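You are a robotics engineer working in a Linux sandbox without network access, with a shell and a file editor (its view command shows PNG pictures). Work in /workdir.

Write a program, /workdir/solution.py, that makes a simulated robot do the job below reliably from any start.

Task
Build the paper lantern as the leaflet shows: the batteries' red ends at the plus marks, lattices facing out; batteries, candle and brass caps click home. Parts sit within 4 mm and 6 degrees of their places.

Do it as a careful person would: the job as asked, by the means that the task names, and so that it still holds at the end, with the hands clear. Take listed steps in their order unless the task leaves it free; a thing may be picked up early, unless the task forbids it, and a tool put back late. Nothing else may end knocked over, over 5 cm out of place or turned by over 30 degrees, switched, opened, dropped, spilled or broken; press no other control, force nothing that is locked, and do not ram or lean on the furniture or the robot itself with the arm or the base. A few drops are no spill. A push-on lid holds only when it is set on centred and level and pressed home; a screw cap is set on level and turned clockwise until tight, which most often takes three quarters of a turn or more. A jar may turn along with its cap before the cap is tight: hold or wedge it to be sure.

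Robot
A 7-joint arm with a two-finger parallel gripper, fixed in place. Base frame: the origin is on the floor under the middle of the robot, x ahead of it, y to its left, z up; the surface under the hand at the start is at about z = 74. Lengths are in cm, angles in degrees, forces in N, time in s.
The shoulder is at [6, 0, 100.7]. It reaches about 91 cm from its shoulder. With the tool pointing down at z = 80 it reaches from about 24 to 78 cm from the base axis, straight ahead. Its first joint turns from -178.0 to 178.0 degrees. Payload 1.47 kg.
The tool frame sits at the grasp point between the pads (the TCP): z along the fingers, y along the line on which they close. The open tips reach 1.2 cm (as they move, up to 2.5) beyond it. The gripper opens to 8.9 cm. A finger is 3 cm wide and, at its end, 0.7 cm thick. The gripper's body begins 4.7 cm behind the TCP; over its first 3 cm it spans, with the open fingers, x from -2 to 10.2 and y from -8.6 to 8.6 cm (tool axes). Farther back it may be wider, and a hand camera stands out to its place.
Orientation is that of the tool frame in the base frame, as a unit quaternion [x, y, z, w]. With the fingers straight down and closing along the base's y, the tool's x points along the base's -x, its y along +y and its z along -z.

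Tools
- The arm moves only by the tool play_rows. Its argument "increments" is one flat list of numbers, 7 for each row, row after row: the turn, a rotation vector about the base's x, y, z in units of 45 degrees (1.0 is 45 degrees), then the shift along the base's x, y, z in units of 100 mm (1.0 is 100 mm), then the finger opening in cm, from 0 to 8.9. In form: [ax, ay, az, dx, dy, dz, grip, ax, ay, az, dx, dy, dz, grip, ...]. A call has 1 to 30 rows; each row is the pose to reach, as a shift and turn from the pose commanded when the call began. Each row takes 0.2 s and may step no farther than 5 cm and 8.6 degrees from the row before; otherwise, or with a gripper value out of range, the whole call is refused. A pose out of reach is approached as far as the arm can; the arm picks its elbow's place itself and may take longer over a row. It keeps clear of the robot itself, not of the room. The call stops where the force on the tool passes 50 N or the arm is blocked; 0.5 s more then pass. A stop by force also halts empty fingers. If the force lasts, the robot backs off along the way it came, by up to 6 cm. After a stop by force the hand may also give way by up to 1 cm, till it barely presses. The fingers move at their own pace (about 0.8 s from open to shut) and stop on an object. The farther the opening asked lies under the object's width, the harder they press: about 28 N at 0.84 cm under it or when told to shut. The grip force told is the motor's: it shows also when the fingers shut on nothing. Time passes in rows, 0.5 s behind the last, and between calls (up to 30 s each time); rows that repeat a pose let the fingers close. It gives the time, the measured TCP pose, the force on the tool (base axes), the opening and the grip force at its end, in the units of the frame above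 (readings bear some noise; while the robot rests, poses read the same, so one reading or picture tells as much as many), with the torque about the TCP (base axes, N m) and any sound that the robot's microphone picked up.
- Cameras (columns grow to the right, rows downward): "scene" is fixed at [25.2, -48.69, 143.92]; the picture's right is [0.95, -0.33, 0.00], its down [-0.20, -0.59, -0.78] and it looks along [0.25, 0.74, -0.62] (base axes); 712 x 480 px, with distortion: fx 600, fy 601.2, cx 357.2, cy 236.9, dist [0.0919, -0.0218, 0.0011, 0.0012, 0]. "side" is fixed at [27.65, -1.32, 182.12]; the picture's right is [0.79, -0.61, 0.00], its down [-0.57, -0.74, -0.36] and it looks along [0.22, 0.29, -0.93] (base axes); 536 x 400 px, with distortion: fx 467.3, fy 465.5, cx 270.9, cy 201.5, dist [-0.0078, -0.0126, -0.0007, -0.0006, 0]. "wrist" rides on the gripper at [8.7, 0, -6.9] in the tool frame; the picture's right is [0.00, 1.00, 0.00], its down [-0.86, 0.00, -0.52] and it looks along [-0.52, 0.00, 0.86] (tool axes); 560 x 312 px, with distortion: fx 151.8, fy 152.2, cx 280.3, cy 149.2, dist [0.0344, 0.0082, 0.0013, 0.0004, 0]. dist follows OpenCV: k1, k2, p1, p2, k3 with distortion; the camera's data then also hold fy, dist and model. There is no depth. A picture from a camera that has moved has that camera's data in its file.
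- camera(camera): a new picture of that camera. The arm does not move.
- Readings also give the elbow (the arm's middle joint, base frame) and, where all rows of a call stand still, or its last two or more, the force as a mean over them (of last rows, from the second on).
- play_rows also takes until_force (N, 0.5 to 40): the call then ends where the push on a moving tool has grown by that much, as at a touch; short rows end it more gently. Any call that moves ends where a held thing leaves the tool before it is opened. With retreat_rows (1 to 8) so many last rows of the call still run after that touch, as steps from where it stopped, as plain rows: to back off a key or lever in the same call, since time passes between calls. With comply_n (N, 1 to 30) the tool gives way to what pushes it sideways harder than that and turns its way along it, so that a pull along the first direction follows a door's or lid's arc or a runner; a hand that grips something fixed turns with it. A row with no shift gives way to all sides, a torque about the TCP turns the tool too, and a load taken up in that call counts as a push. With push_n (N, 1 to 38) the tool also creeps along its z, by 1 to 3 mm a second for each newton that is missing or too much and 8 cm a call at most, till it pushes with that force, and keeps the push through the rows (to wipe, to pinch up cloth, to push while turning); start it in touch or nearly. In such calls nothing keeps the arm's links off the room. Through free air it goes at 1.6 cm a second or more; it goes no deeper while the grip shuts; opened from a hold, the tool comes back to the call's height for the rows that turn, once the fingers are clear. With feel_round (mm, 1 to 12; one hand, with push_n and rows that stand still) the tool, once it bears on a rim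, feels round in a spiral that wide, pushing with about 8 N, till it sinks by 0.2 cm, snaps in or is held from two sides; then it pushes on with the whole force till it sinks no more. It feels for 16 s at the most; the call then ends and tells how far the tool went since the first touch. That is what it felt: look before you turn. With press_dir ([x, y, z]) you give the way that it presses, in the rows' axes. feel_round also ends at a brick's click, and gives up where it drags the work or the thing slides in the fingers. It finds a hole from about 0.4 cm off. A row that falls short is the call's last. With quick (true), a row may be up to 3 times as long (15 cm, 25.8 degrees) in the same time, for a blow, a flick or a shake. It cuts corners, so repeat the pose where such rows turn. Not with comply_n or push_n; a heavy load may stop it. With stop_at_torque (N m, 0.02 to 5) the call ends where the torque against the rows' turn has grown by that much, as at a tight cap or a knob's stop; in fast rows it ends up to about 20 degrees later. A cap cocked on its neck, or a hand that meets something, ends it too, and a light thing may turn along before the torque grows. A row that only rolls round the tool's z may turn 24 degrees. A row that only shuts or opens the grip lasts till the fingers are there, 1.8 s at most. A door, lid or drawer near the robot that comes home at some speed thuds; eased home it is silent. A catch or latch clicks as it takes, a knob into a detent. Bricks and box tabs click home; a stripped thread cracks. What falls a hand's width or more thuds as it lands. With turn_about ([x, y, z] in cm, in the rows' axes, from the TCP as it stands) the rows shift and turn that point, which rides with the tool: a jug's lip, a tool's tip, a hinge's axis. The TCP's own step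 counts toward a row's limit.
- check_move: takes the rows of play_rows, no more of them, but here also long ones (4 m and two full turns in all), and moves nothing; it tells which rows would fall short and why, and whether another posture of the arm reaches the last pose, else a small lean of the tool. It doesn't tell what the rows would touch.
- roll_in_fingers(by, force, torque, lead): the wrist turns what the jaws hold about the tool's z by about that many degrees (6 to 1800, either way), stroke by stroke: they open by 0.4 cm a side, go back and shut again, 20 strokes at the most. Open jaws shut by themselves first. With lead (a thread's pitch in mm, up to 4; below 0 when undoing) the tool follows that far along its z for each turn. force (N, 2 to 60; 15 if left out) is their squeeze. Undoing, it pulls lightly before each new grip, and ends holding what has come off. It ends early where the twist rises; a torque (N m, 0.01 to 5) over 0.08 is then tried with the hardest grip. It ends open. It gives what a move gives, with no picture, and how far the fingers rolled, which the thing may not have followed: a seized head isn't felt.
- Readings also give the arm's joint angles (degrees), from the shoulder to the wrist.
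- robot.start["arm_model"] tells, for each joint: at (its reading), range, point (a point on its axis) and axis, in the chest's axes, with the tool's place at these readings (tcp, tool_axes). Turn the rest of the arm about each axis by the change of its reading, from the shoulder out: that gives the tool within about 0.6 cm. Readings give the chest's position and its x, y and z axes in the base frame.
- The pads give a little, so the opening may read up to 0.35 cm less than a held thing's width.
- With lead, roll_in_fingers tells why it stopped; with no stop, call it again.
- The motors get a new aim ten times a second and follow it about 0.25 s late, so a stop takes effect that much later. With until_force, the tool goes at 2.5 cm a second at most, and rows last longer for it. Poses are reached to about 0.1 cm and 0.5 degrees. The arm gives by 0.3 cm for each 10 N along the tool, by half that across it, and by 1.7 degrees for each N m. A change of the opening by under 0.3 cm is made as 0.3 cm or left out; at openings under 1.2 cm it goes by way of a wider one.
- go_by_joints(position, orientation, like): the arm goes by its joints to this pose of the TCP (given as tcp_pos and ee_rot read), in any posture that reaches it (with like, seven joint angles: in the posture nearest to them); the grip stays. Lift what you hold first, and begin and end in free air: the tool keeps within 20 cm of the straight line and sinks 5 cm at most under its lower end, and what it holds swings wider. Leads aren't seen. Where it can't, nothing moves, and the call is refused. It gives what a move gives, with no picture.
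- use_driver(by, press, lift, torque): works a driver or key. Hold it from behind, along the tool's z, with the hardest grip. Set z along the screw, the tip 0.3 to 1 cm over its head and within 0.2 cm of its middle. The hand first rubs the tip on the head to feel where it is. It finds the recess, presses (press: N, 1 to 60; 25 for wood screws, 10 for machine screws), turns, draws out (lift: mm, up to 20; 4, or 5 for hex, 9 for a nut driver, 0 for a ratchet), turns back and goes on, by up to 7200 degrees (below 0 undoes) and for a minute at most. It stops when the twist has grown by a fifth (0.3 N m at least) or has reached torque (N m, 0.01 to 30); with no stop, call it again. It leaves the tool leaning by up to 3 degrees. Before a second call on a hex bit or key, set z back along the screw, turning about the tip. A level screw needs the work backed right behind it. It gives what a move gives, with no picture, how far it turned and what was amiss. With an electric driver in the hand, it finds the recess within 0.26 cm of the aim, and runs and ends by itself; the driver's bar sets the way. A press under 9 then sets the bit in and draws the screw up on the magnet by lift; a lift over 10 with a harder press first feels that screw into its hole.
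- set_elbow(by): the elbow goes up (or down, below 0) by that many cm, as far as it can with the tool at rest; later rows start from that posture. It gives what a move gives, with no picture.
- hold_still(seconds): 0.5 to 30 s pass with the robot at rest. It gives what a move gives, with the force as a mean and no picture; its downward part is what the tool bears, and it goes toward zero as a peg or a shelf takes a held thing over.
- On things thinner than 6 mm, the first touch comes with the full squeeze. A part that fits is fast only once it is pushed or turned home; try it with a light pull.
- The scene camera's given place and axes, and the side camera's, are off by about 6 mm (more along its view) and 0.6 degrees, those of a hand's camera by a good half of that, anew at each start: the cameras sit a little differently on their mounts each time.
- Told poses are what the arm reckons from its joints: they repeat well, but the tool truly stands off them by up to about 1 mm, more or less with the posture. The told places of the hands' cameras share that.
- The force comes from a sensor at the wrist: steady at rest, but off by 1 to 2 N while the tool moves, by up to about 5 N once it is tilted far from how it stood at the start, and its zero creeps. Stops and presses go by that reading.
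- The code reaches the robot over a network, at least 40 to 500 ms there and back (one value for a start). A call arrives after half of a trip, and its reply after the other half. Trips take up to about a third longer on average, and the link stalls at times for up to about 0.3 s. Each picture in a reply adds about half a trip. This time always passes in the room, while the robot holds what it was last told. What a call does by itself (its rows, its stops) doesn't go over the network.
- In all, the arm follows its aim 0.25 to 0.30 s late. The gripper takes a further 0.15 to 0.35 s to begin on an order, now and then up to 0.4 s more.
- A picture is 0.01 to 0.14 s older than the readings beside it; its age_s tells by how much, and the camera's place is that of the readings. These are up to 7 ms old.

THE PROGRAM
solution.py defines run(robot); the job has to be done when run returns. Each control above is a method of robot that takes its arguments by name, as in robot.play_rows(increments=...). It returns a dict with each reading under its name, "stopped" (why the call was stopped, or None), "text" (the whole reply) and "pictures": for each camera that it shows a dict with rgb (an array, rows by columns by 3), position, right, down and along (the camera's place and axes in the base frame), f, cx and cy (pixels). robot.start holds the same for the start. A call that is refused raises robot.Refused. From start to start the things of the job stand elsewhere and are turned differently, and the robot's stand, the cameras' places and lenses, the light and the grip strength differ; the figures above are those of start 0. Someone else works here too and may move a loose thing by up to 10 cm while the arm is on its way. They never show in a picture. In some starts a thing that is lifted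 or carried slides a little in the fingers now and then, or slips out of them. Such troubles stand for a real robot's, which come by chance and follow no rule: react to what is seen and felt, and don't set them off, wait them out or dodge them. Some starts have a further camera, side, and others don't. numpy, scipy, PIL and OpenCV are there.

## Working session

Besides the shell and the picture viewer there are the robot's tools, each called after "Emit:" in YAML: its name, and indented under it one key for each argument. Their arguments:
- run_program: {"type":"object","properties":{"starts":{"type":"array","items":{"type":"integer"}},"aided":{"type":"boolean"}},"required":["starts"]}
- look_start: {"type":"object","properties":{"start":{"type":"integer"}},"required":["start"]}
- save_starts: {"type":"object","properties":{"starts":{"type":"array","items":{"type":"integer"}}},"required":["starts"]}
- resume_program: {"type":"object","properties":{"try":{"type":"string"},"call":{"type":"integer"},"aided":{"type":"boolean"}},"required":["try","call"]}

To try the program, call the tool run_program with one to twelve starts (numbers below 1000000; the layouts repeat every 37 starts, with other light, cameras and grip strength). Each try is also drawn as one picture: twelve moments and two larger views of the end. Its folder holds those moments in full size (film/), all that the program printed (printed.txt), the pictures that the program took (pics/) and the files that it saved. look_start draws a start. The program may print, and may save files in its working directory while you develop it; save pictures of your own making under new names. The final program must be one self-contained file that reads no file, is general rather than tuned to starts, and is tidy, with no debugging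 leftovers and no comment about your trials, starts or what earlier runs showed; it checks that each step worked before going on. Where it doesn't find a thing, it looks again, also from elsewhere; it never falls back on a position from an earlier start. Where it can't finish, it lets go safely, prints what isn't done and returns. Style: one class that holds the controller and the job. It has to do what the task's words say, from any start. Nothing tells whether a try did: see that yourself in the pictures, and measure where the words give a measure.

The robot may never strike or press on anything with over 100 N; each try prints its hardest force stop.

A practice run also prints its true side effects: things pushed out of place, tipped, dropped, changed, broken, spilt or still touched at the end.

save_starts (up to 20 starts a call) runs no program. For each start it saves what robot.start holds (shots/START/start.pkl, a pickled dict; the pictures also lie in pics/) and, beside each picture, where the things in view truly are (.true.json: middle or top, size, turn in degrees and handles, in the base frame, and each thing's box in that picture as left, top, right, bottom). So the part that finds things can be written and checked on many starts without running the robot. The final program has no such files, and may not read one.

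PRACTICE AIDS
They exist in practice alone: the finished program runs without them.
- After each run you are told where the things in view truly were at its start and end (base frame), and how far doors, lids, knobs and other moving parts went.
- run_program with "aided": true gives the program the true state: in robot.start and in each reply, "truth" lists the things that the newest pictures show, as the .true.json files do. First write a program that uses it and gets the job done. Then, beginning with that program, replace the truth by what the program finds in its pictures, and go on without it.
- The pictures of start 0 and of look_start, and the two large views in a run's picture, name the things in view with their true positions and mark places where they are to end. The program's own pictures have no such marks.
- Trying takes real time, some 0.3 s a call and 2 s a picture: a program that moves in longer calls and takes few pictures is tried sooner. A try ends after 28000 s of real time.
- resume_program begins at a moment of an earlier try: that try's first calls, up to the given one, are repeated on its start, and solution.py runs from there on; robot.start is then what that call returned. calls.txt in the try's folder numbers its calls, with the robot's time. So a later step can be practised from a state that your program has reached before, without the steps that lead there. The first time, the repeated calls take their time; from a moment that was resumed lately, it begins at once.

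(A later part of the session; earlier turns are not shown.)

View /workdir/v/all140.png

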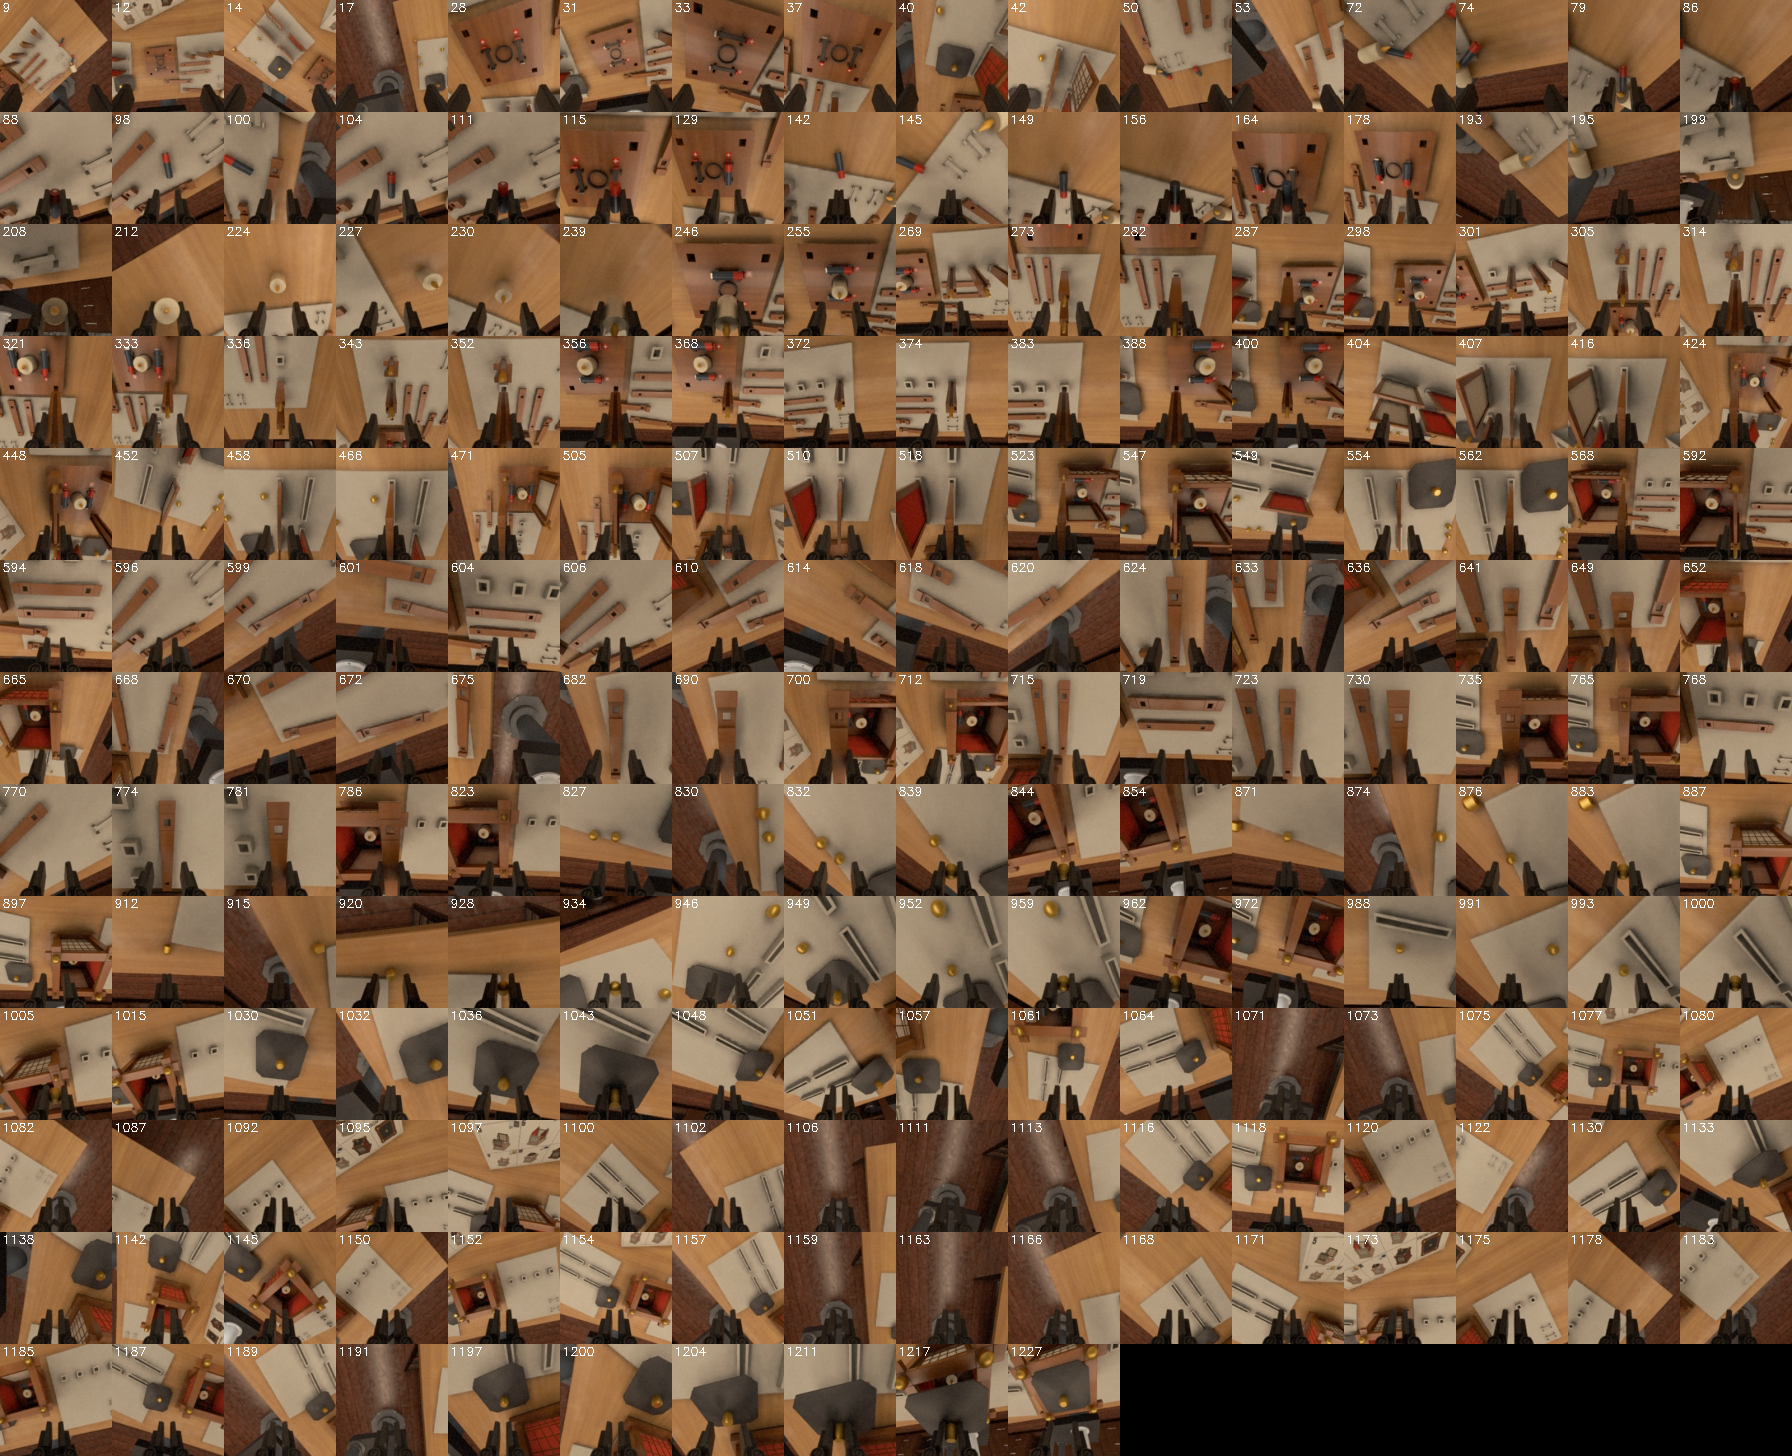

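View /workdir/v/all135.png

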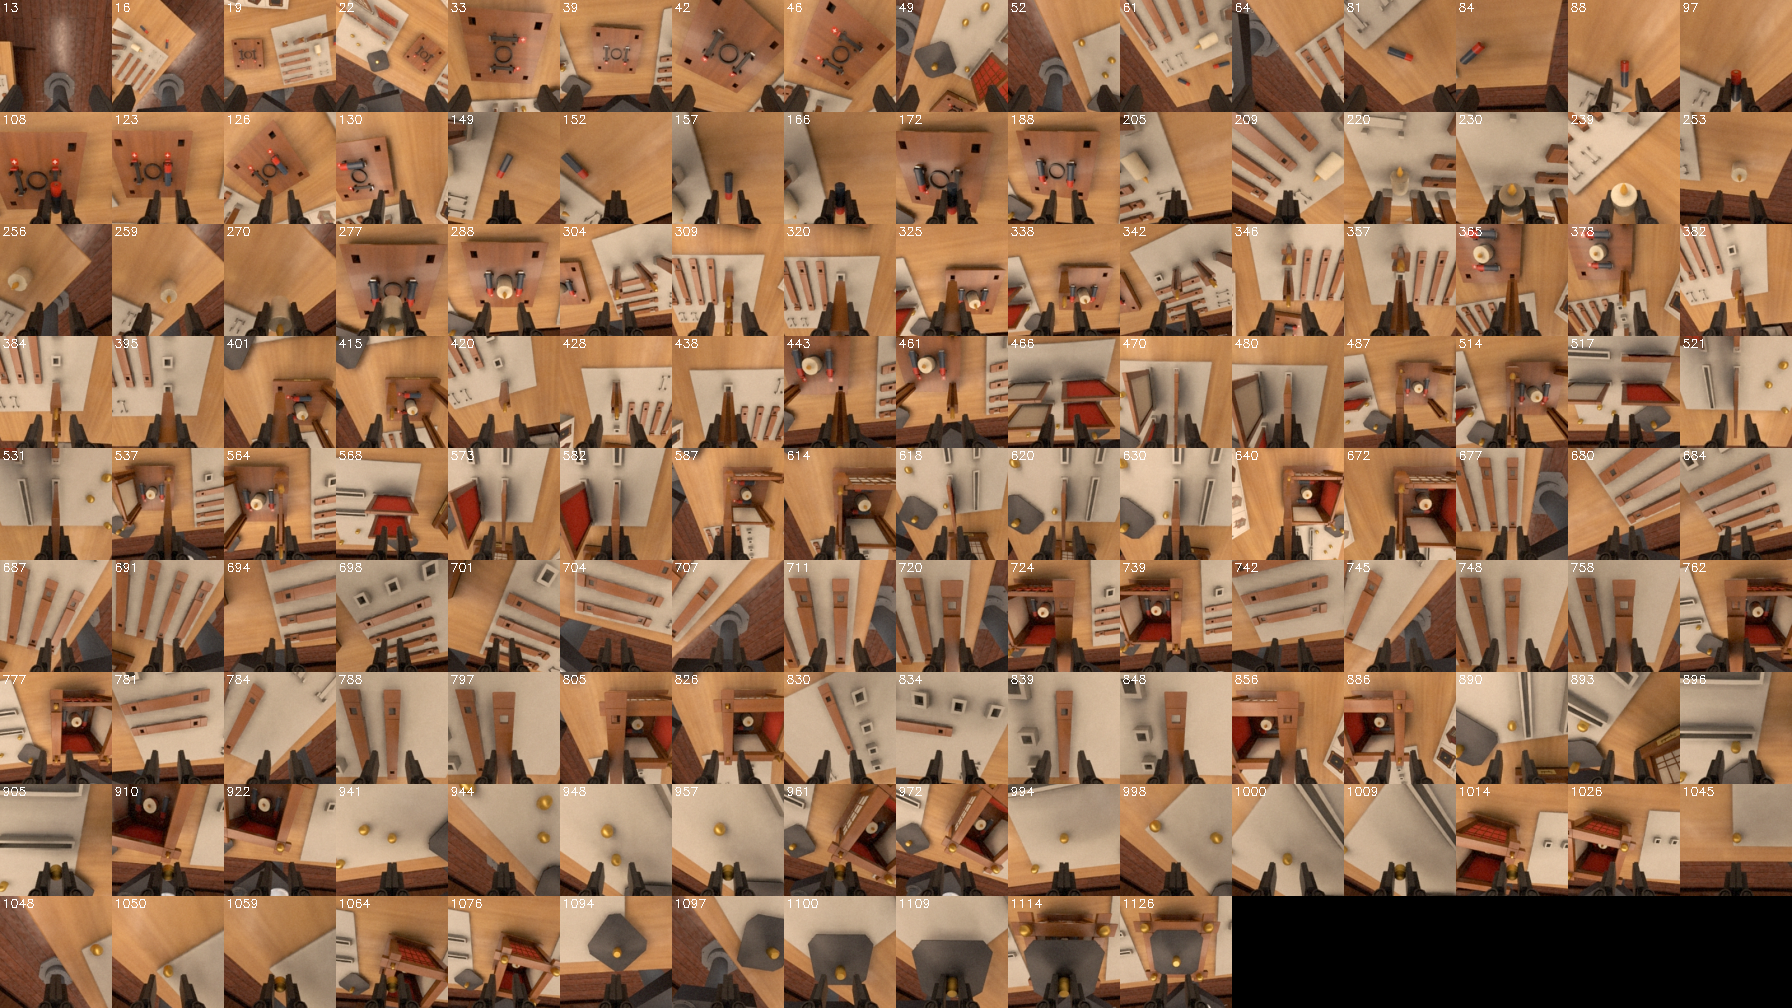

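View /workdir/v/all137.png

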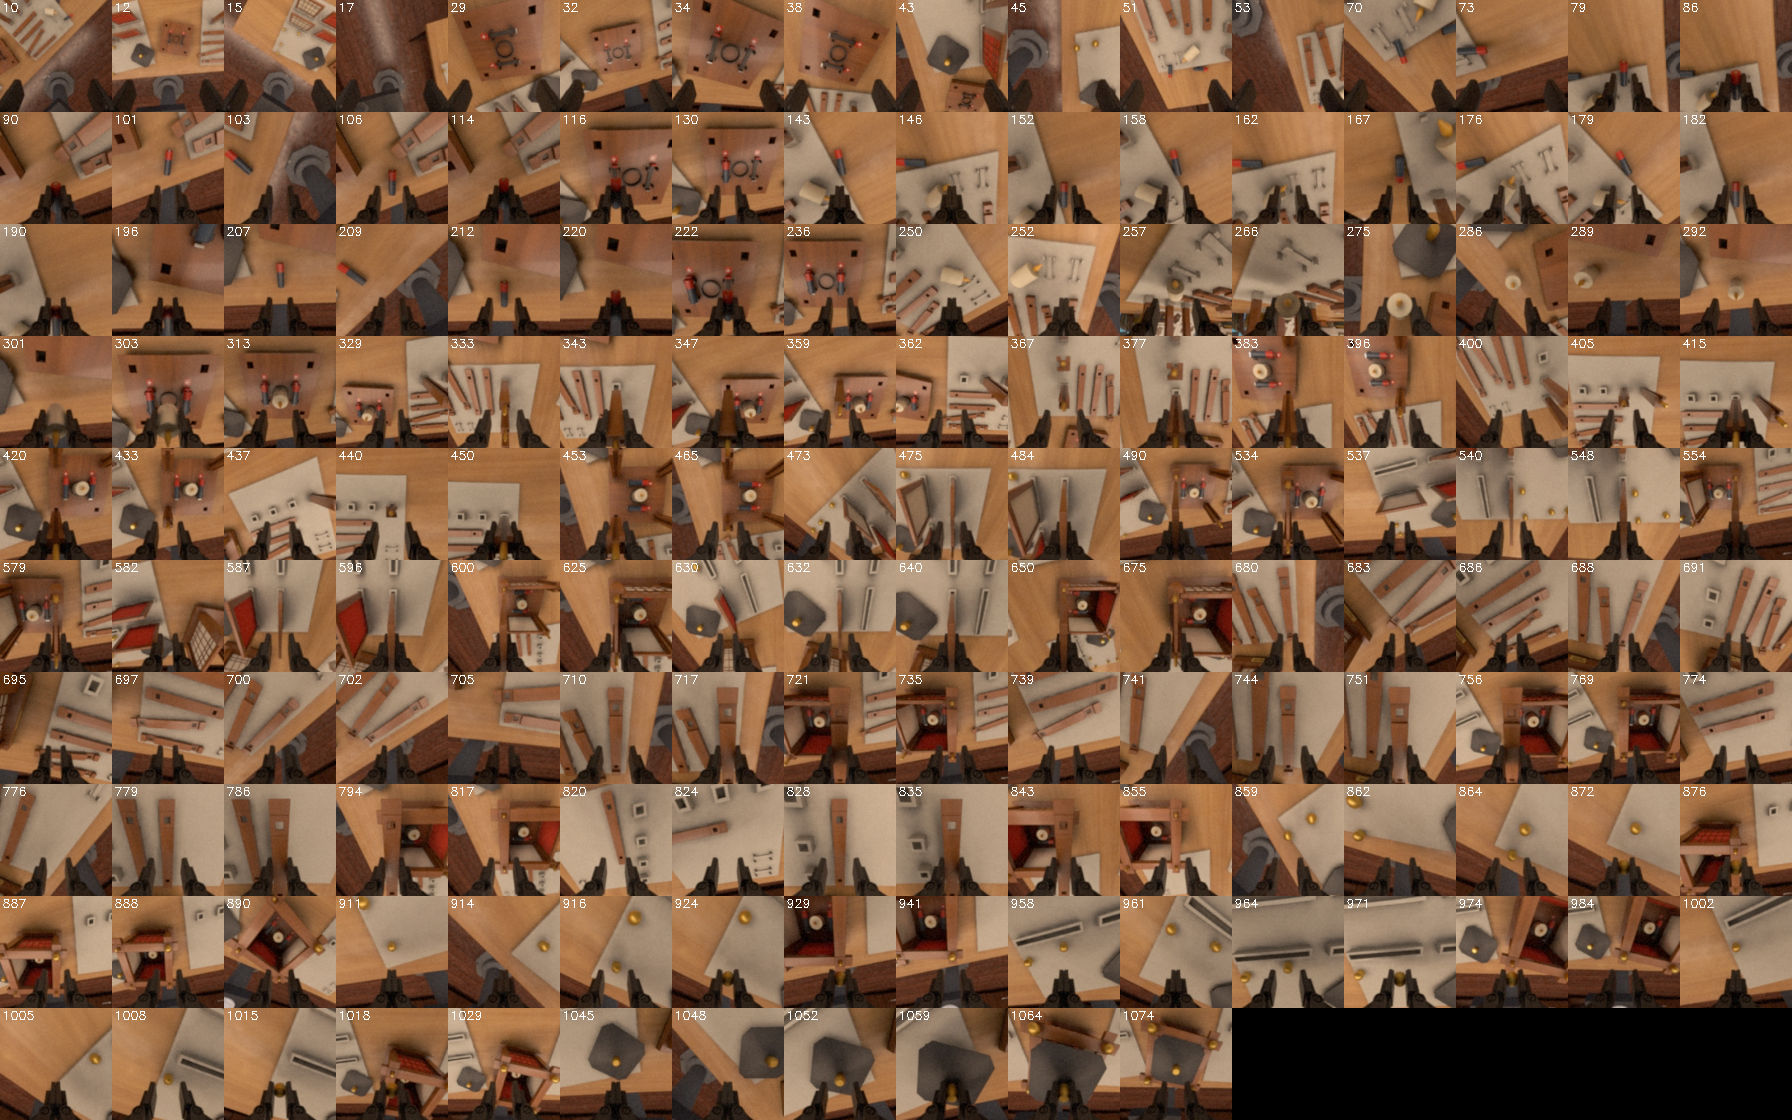

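View /workdir/v/all138.png

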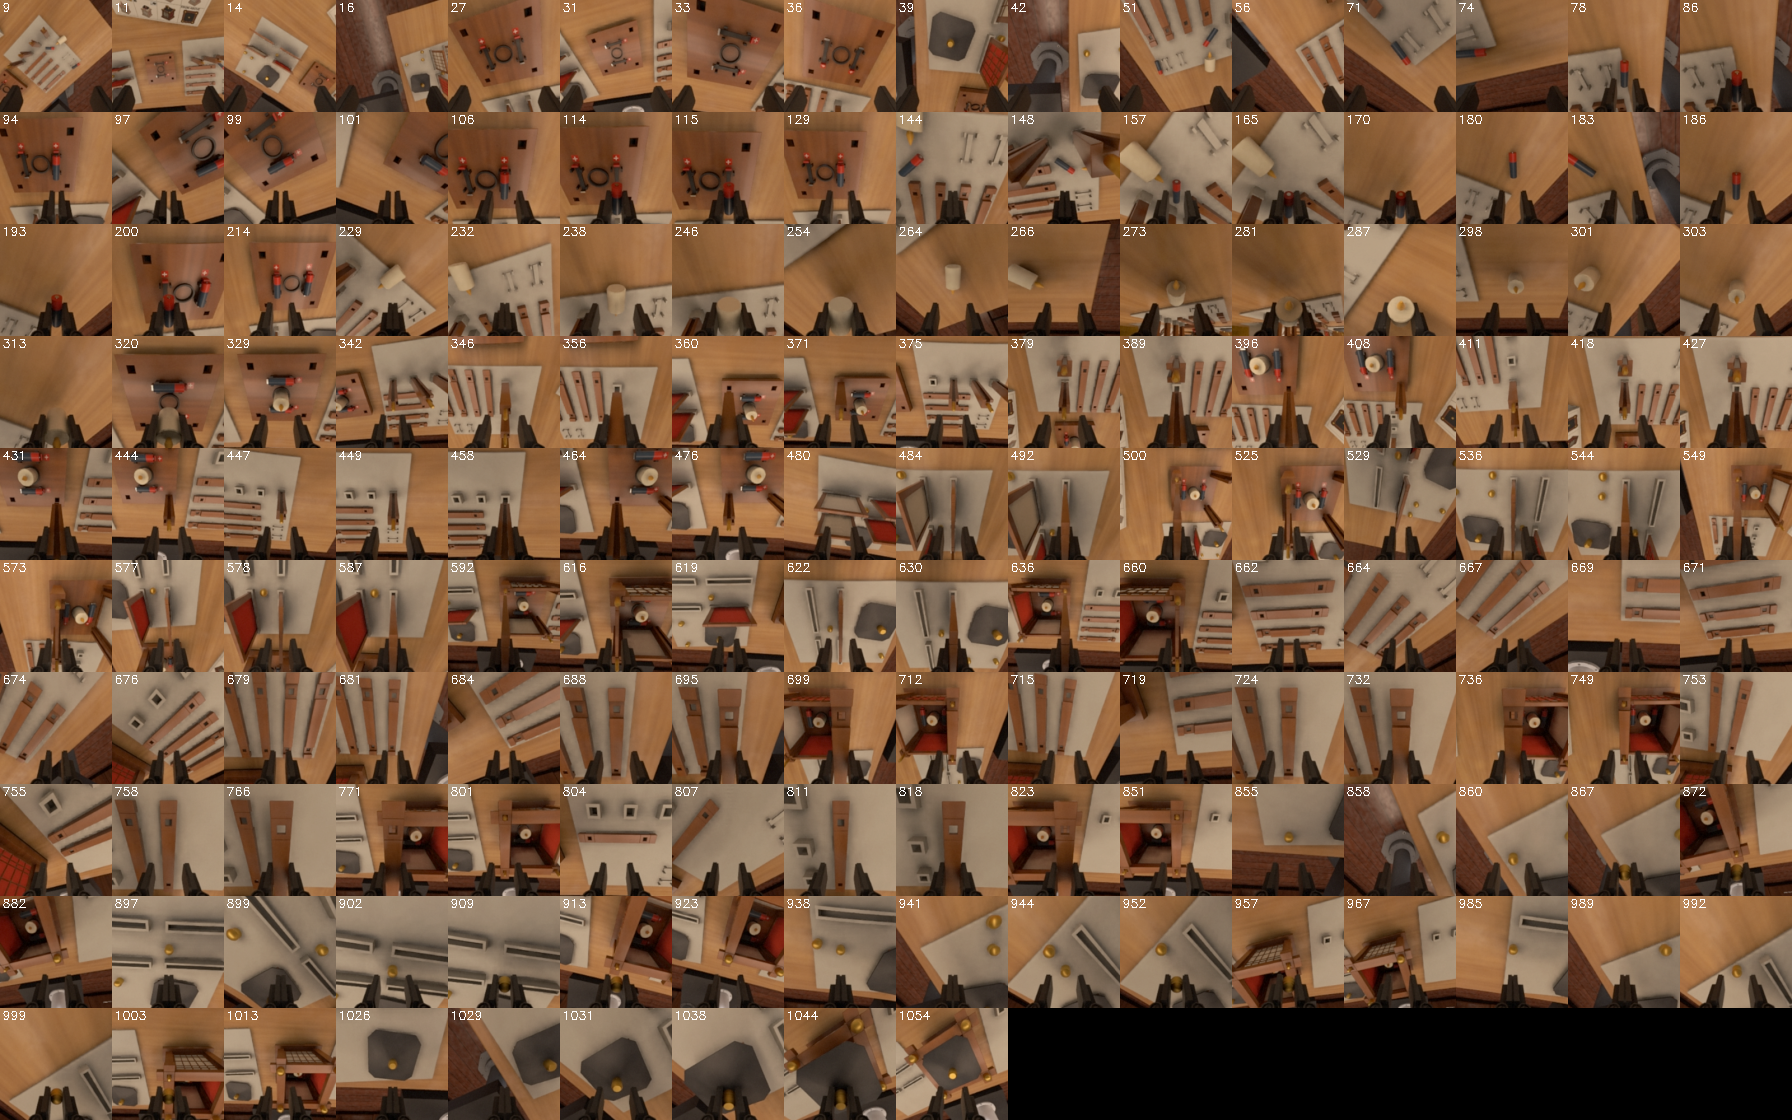

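View /workdir/v/all139.png

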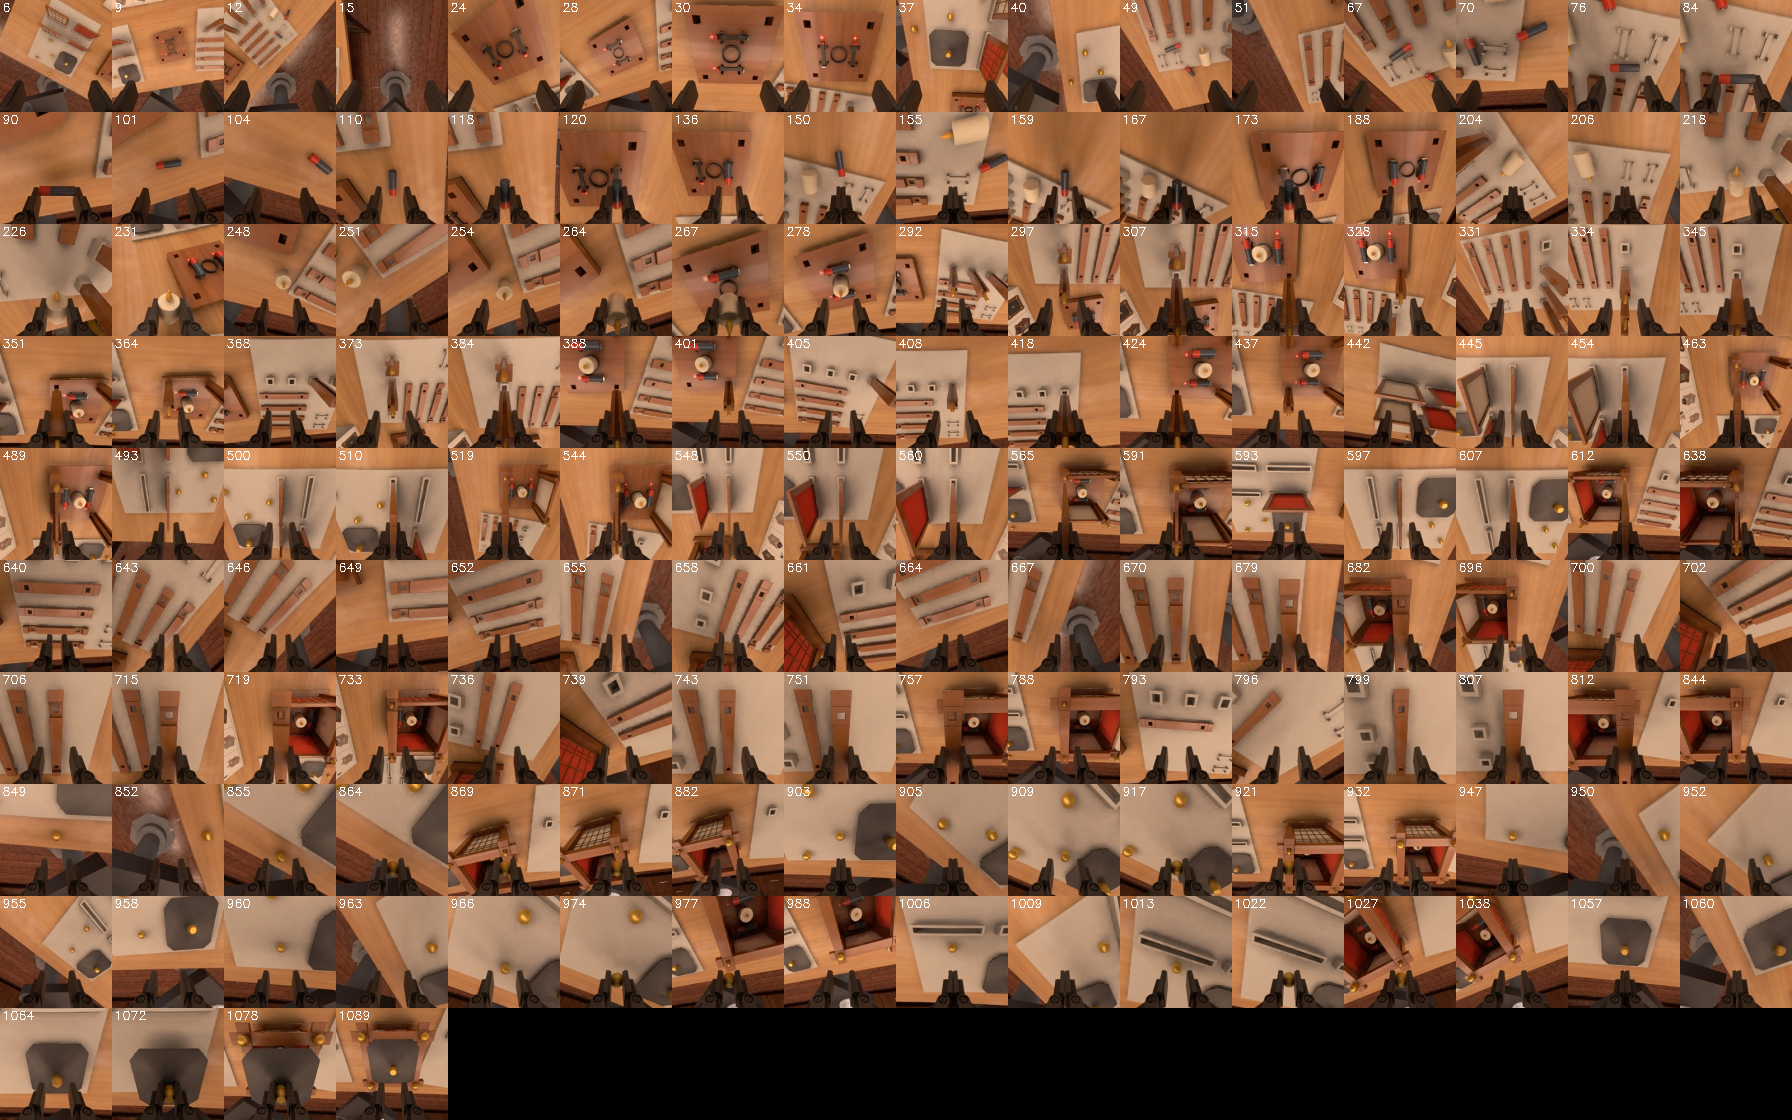

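View /workdir/v/all141.png

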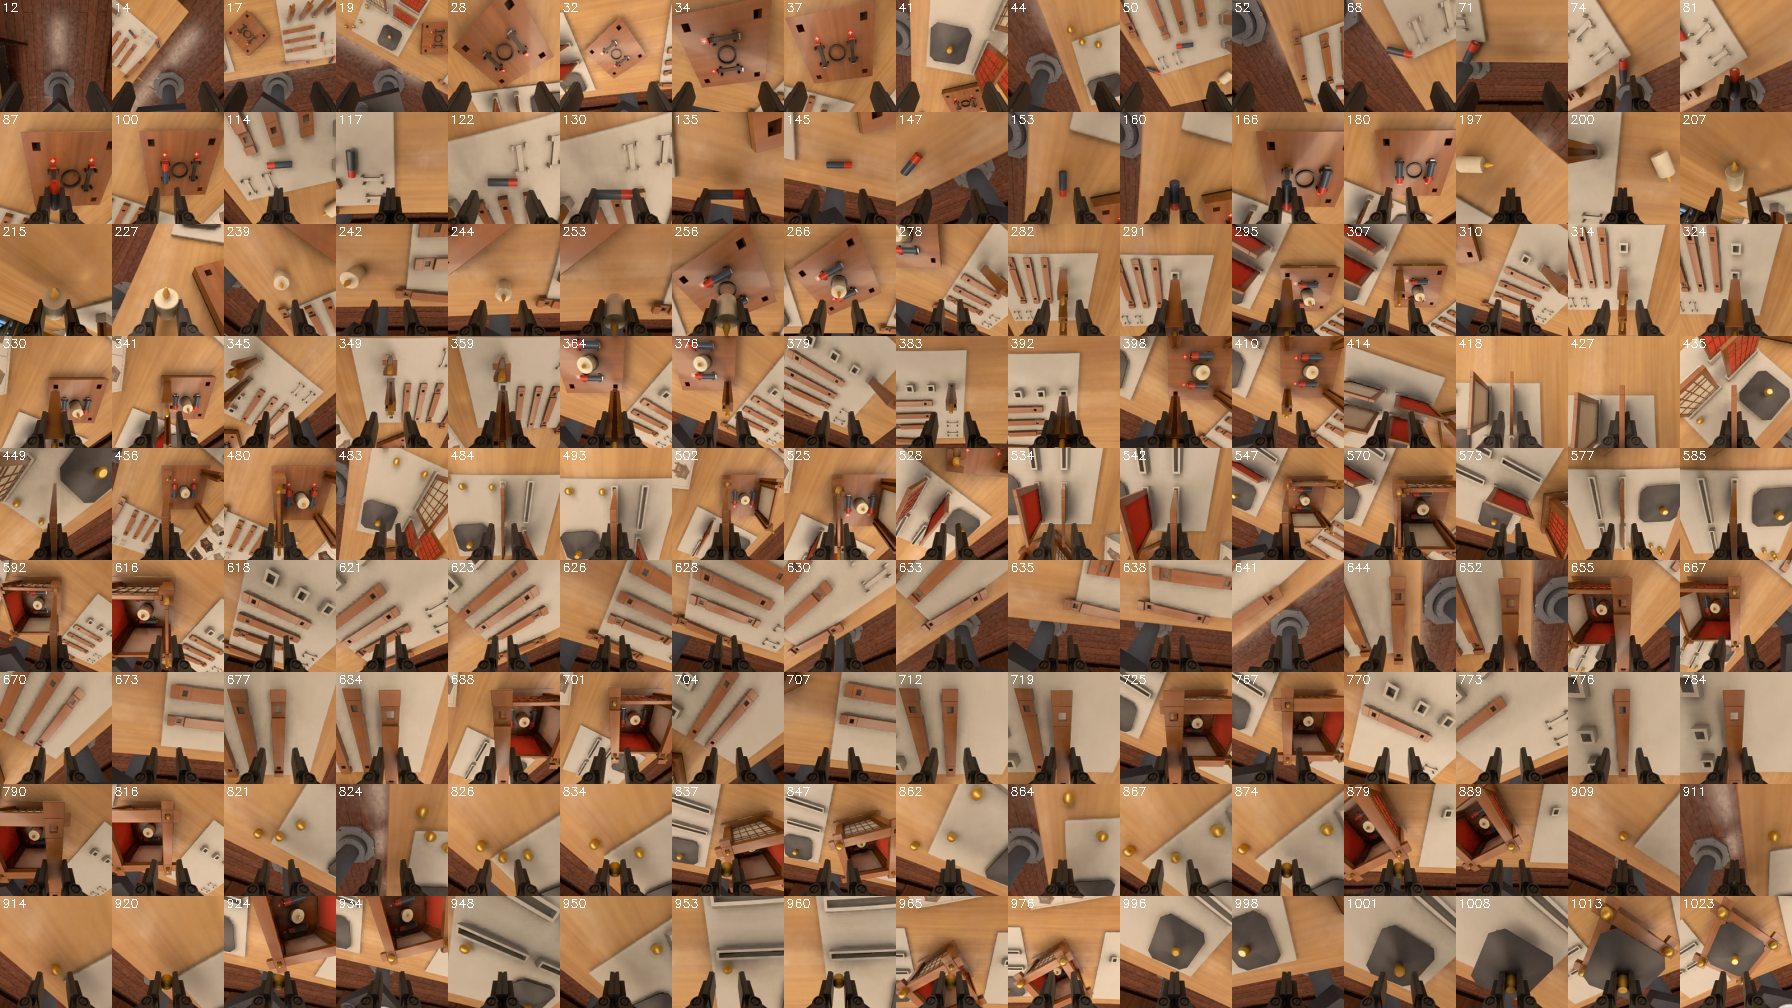

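View /workdir/v/all142.png

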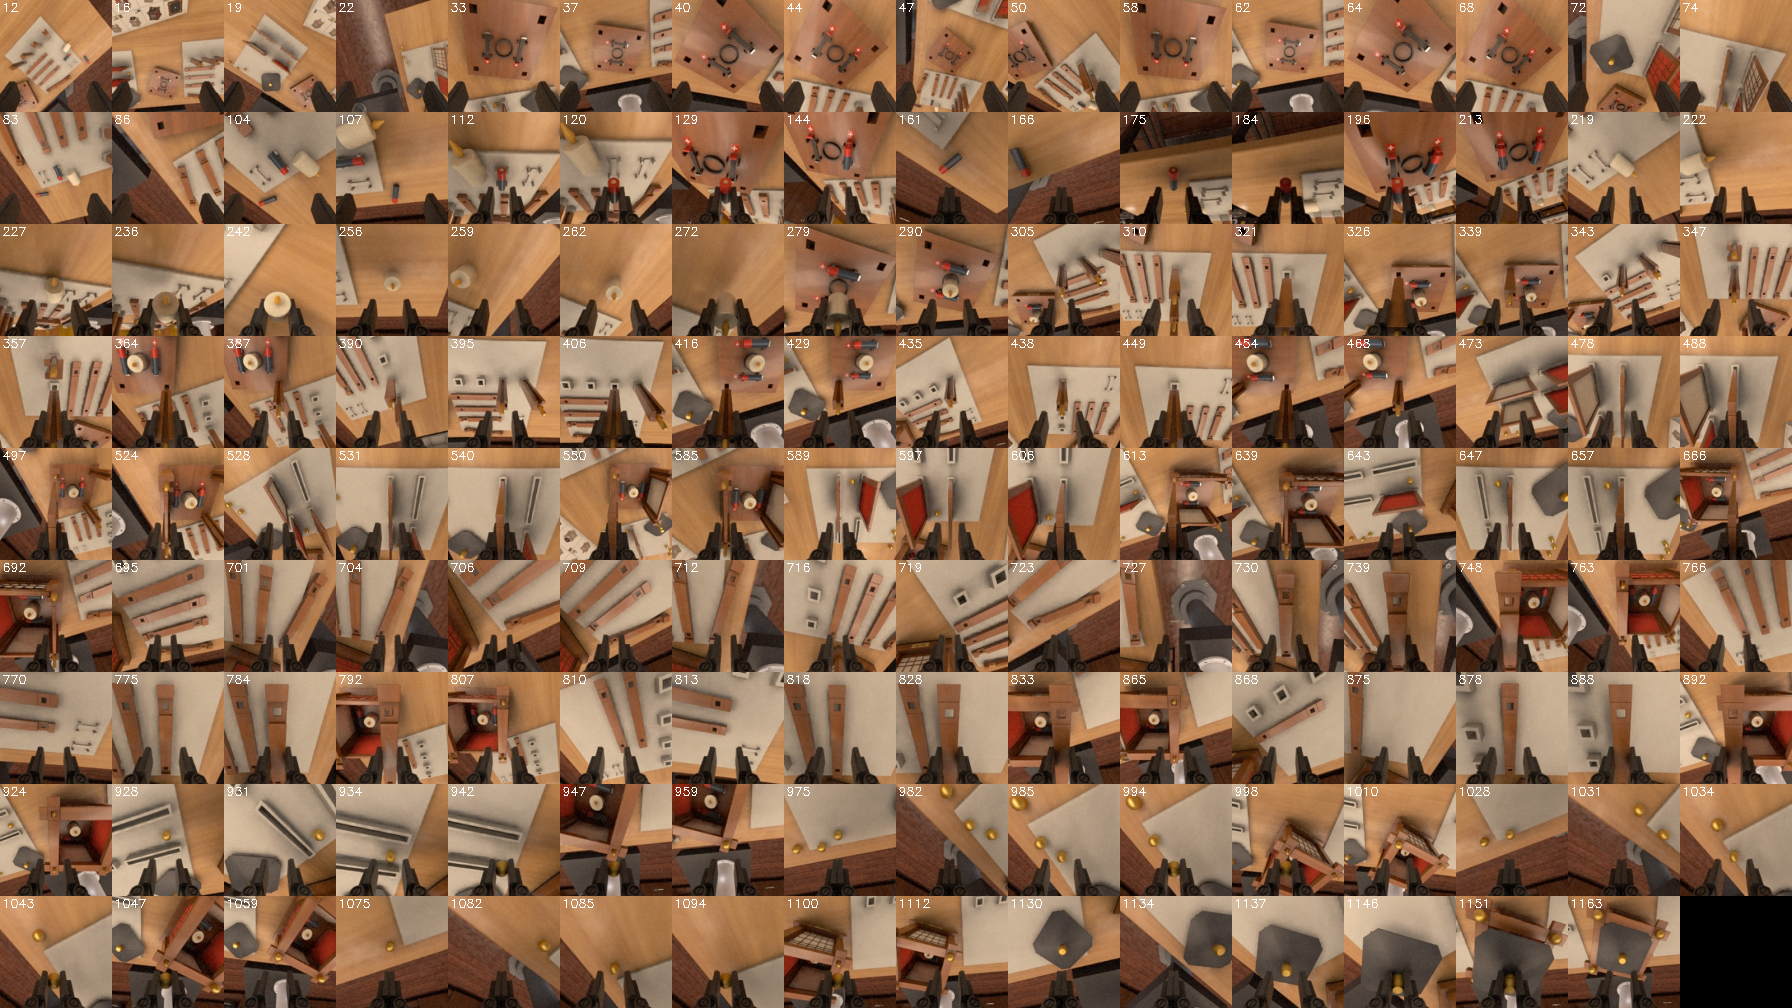

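View /workdir/v/all143.png

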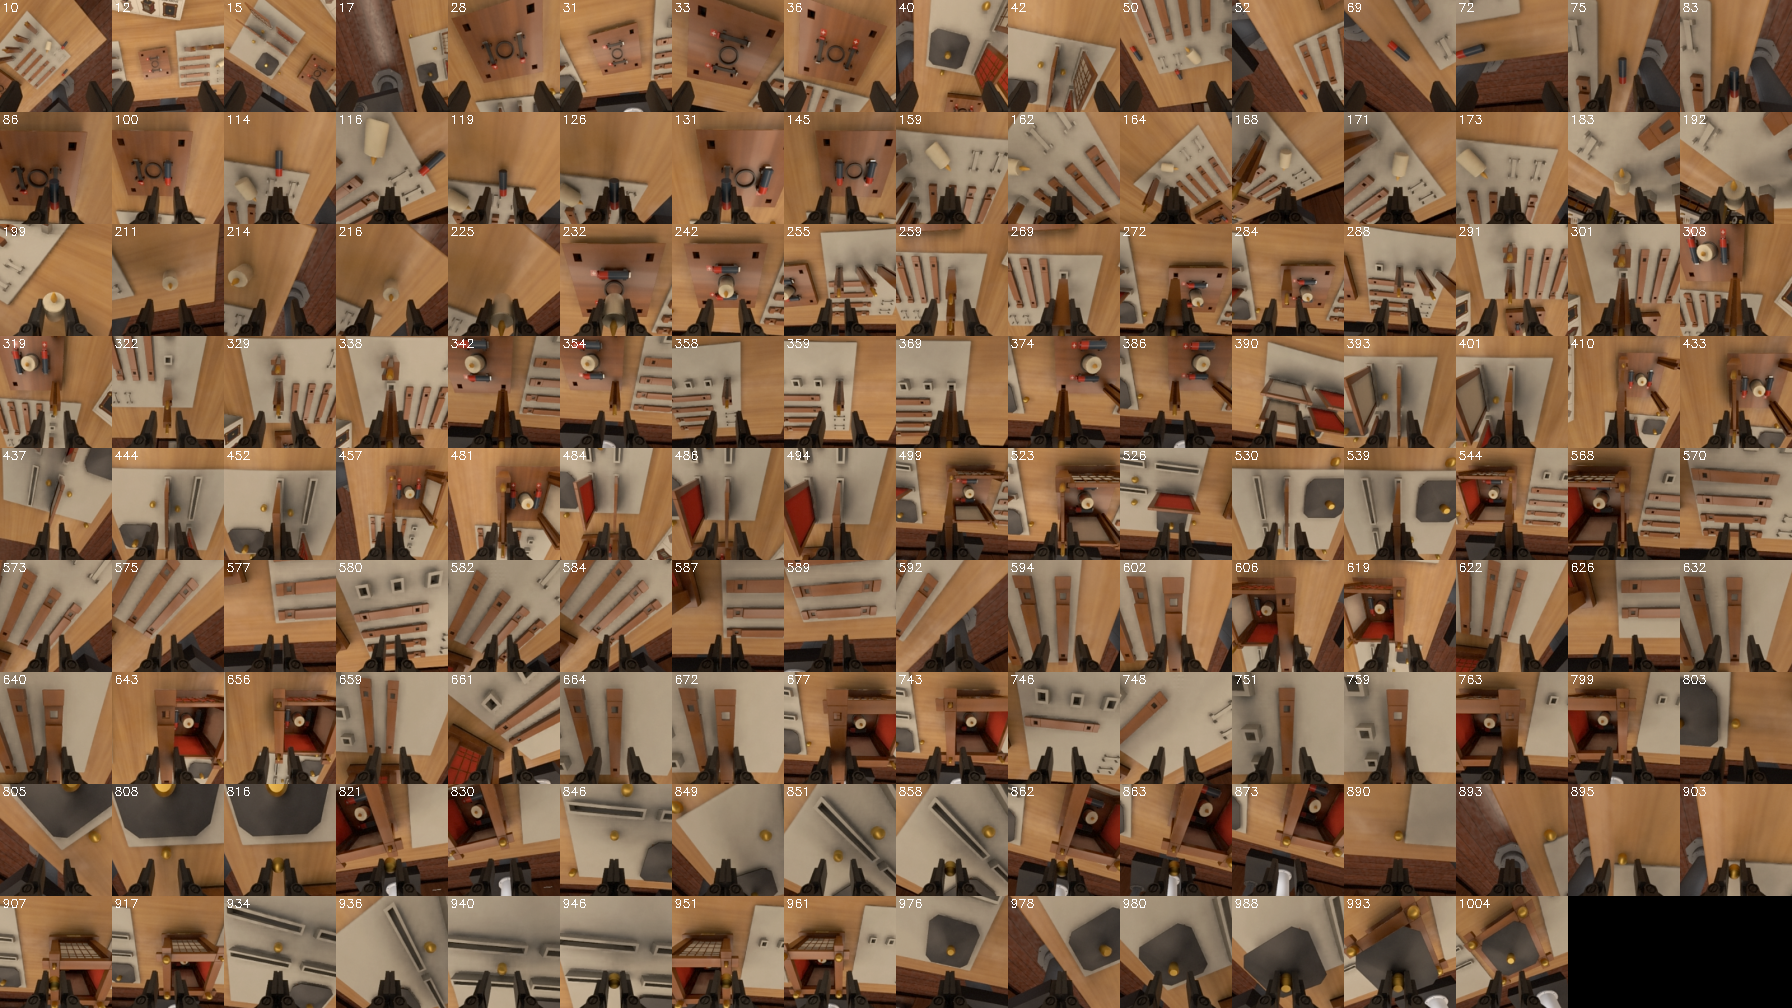

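View /workdir/v/all144.png

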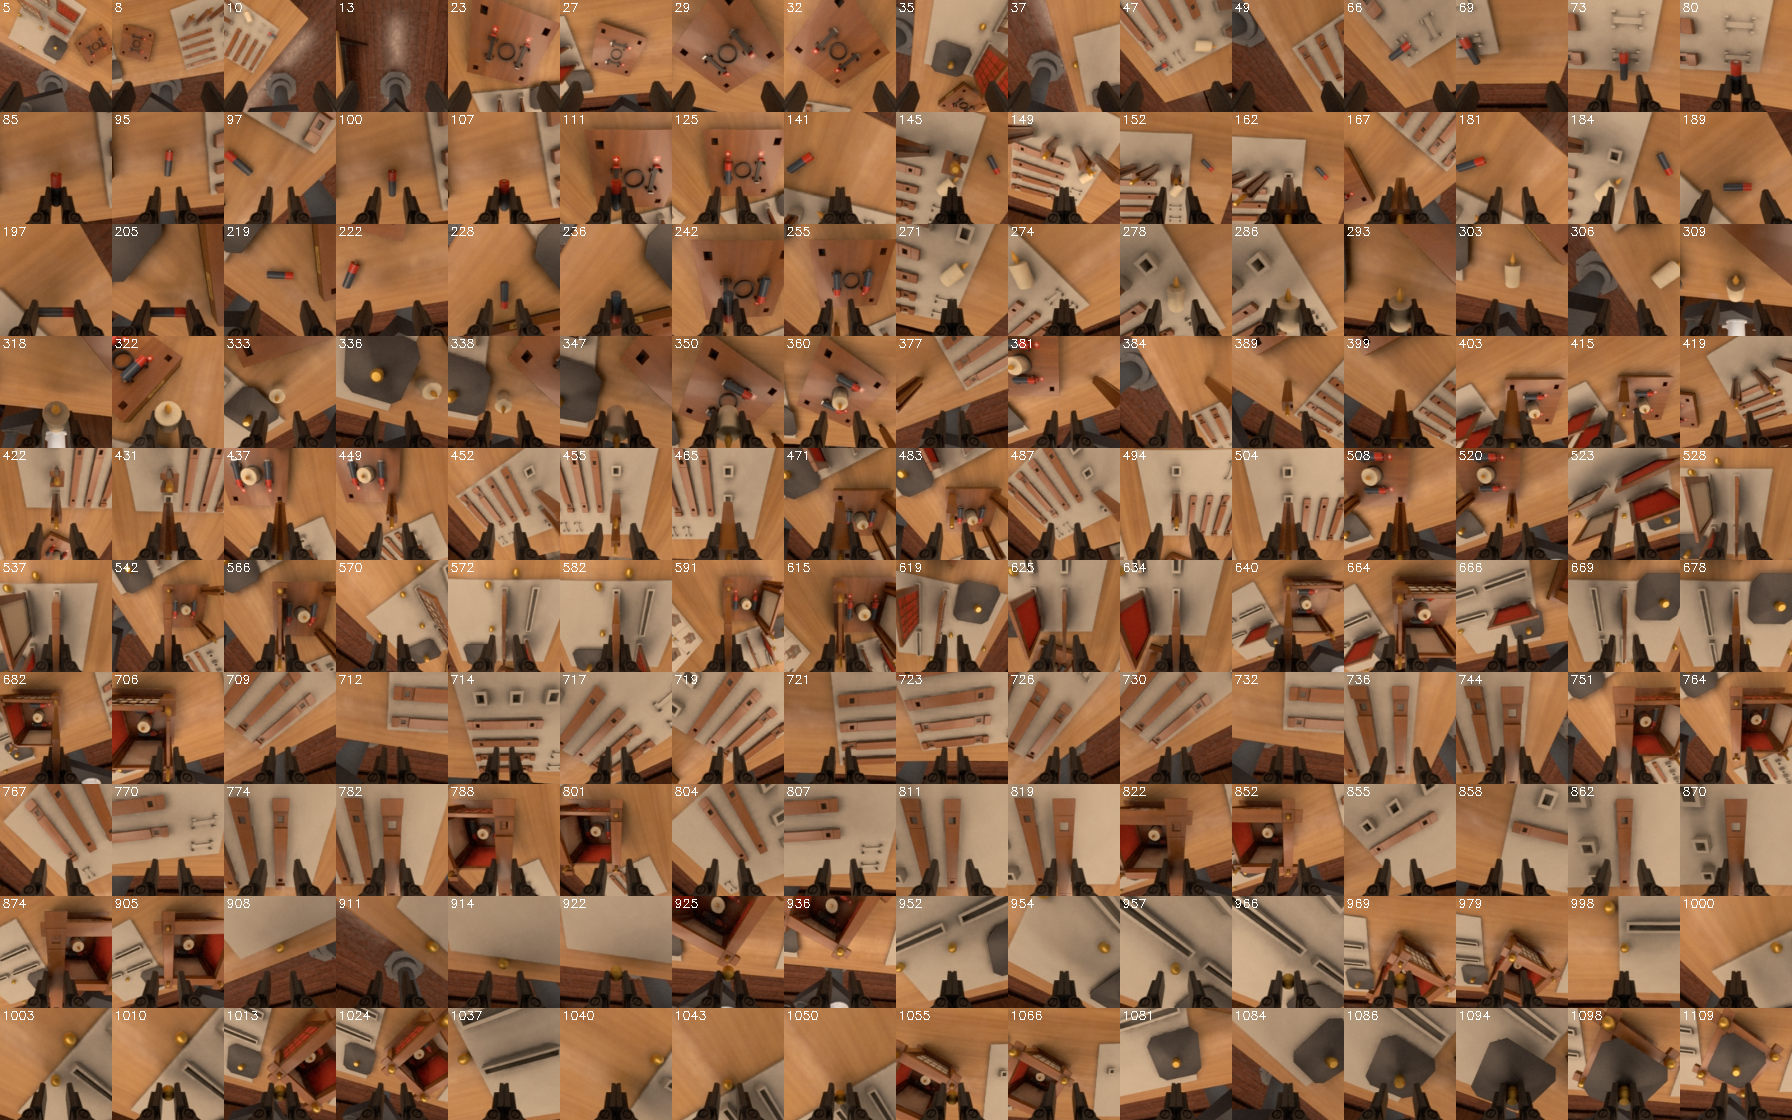

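```bash
cd /workdir && cmp solution.py runs/048_start144/solution.py && echo "solution.py is the tested file"; grep -nE "open\(|pickle|truth|\.json|imwrite|np\.(save|load)|start [0-9]|TODO|debug" solution.py; grep -nE "^class |^def run|print\(" solution.py
```

```text
solution.py is the tested file
1612:class LanternBuilder:
2427:                print("Stopped:", trouble)
2429:        print("Not done: " + ", ".join(missing) if missing else "The lantern is built.")
2432:def run(robot):
```

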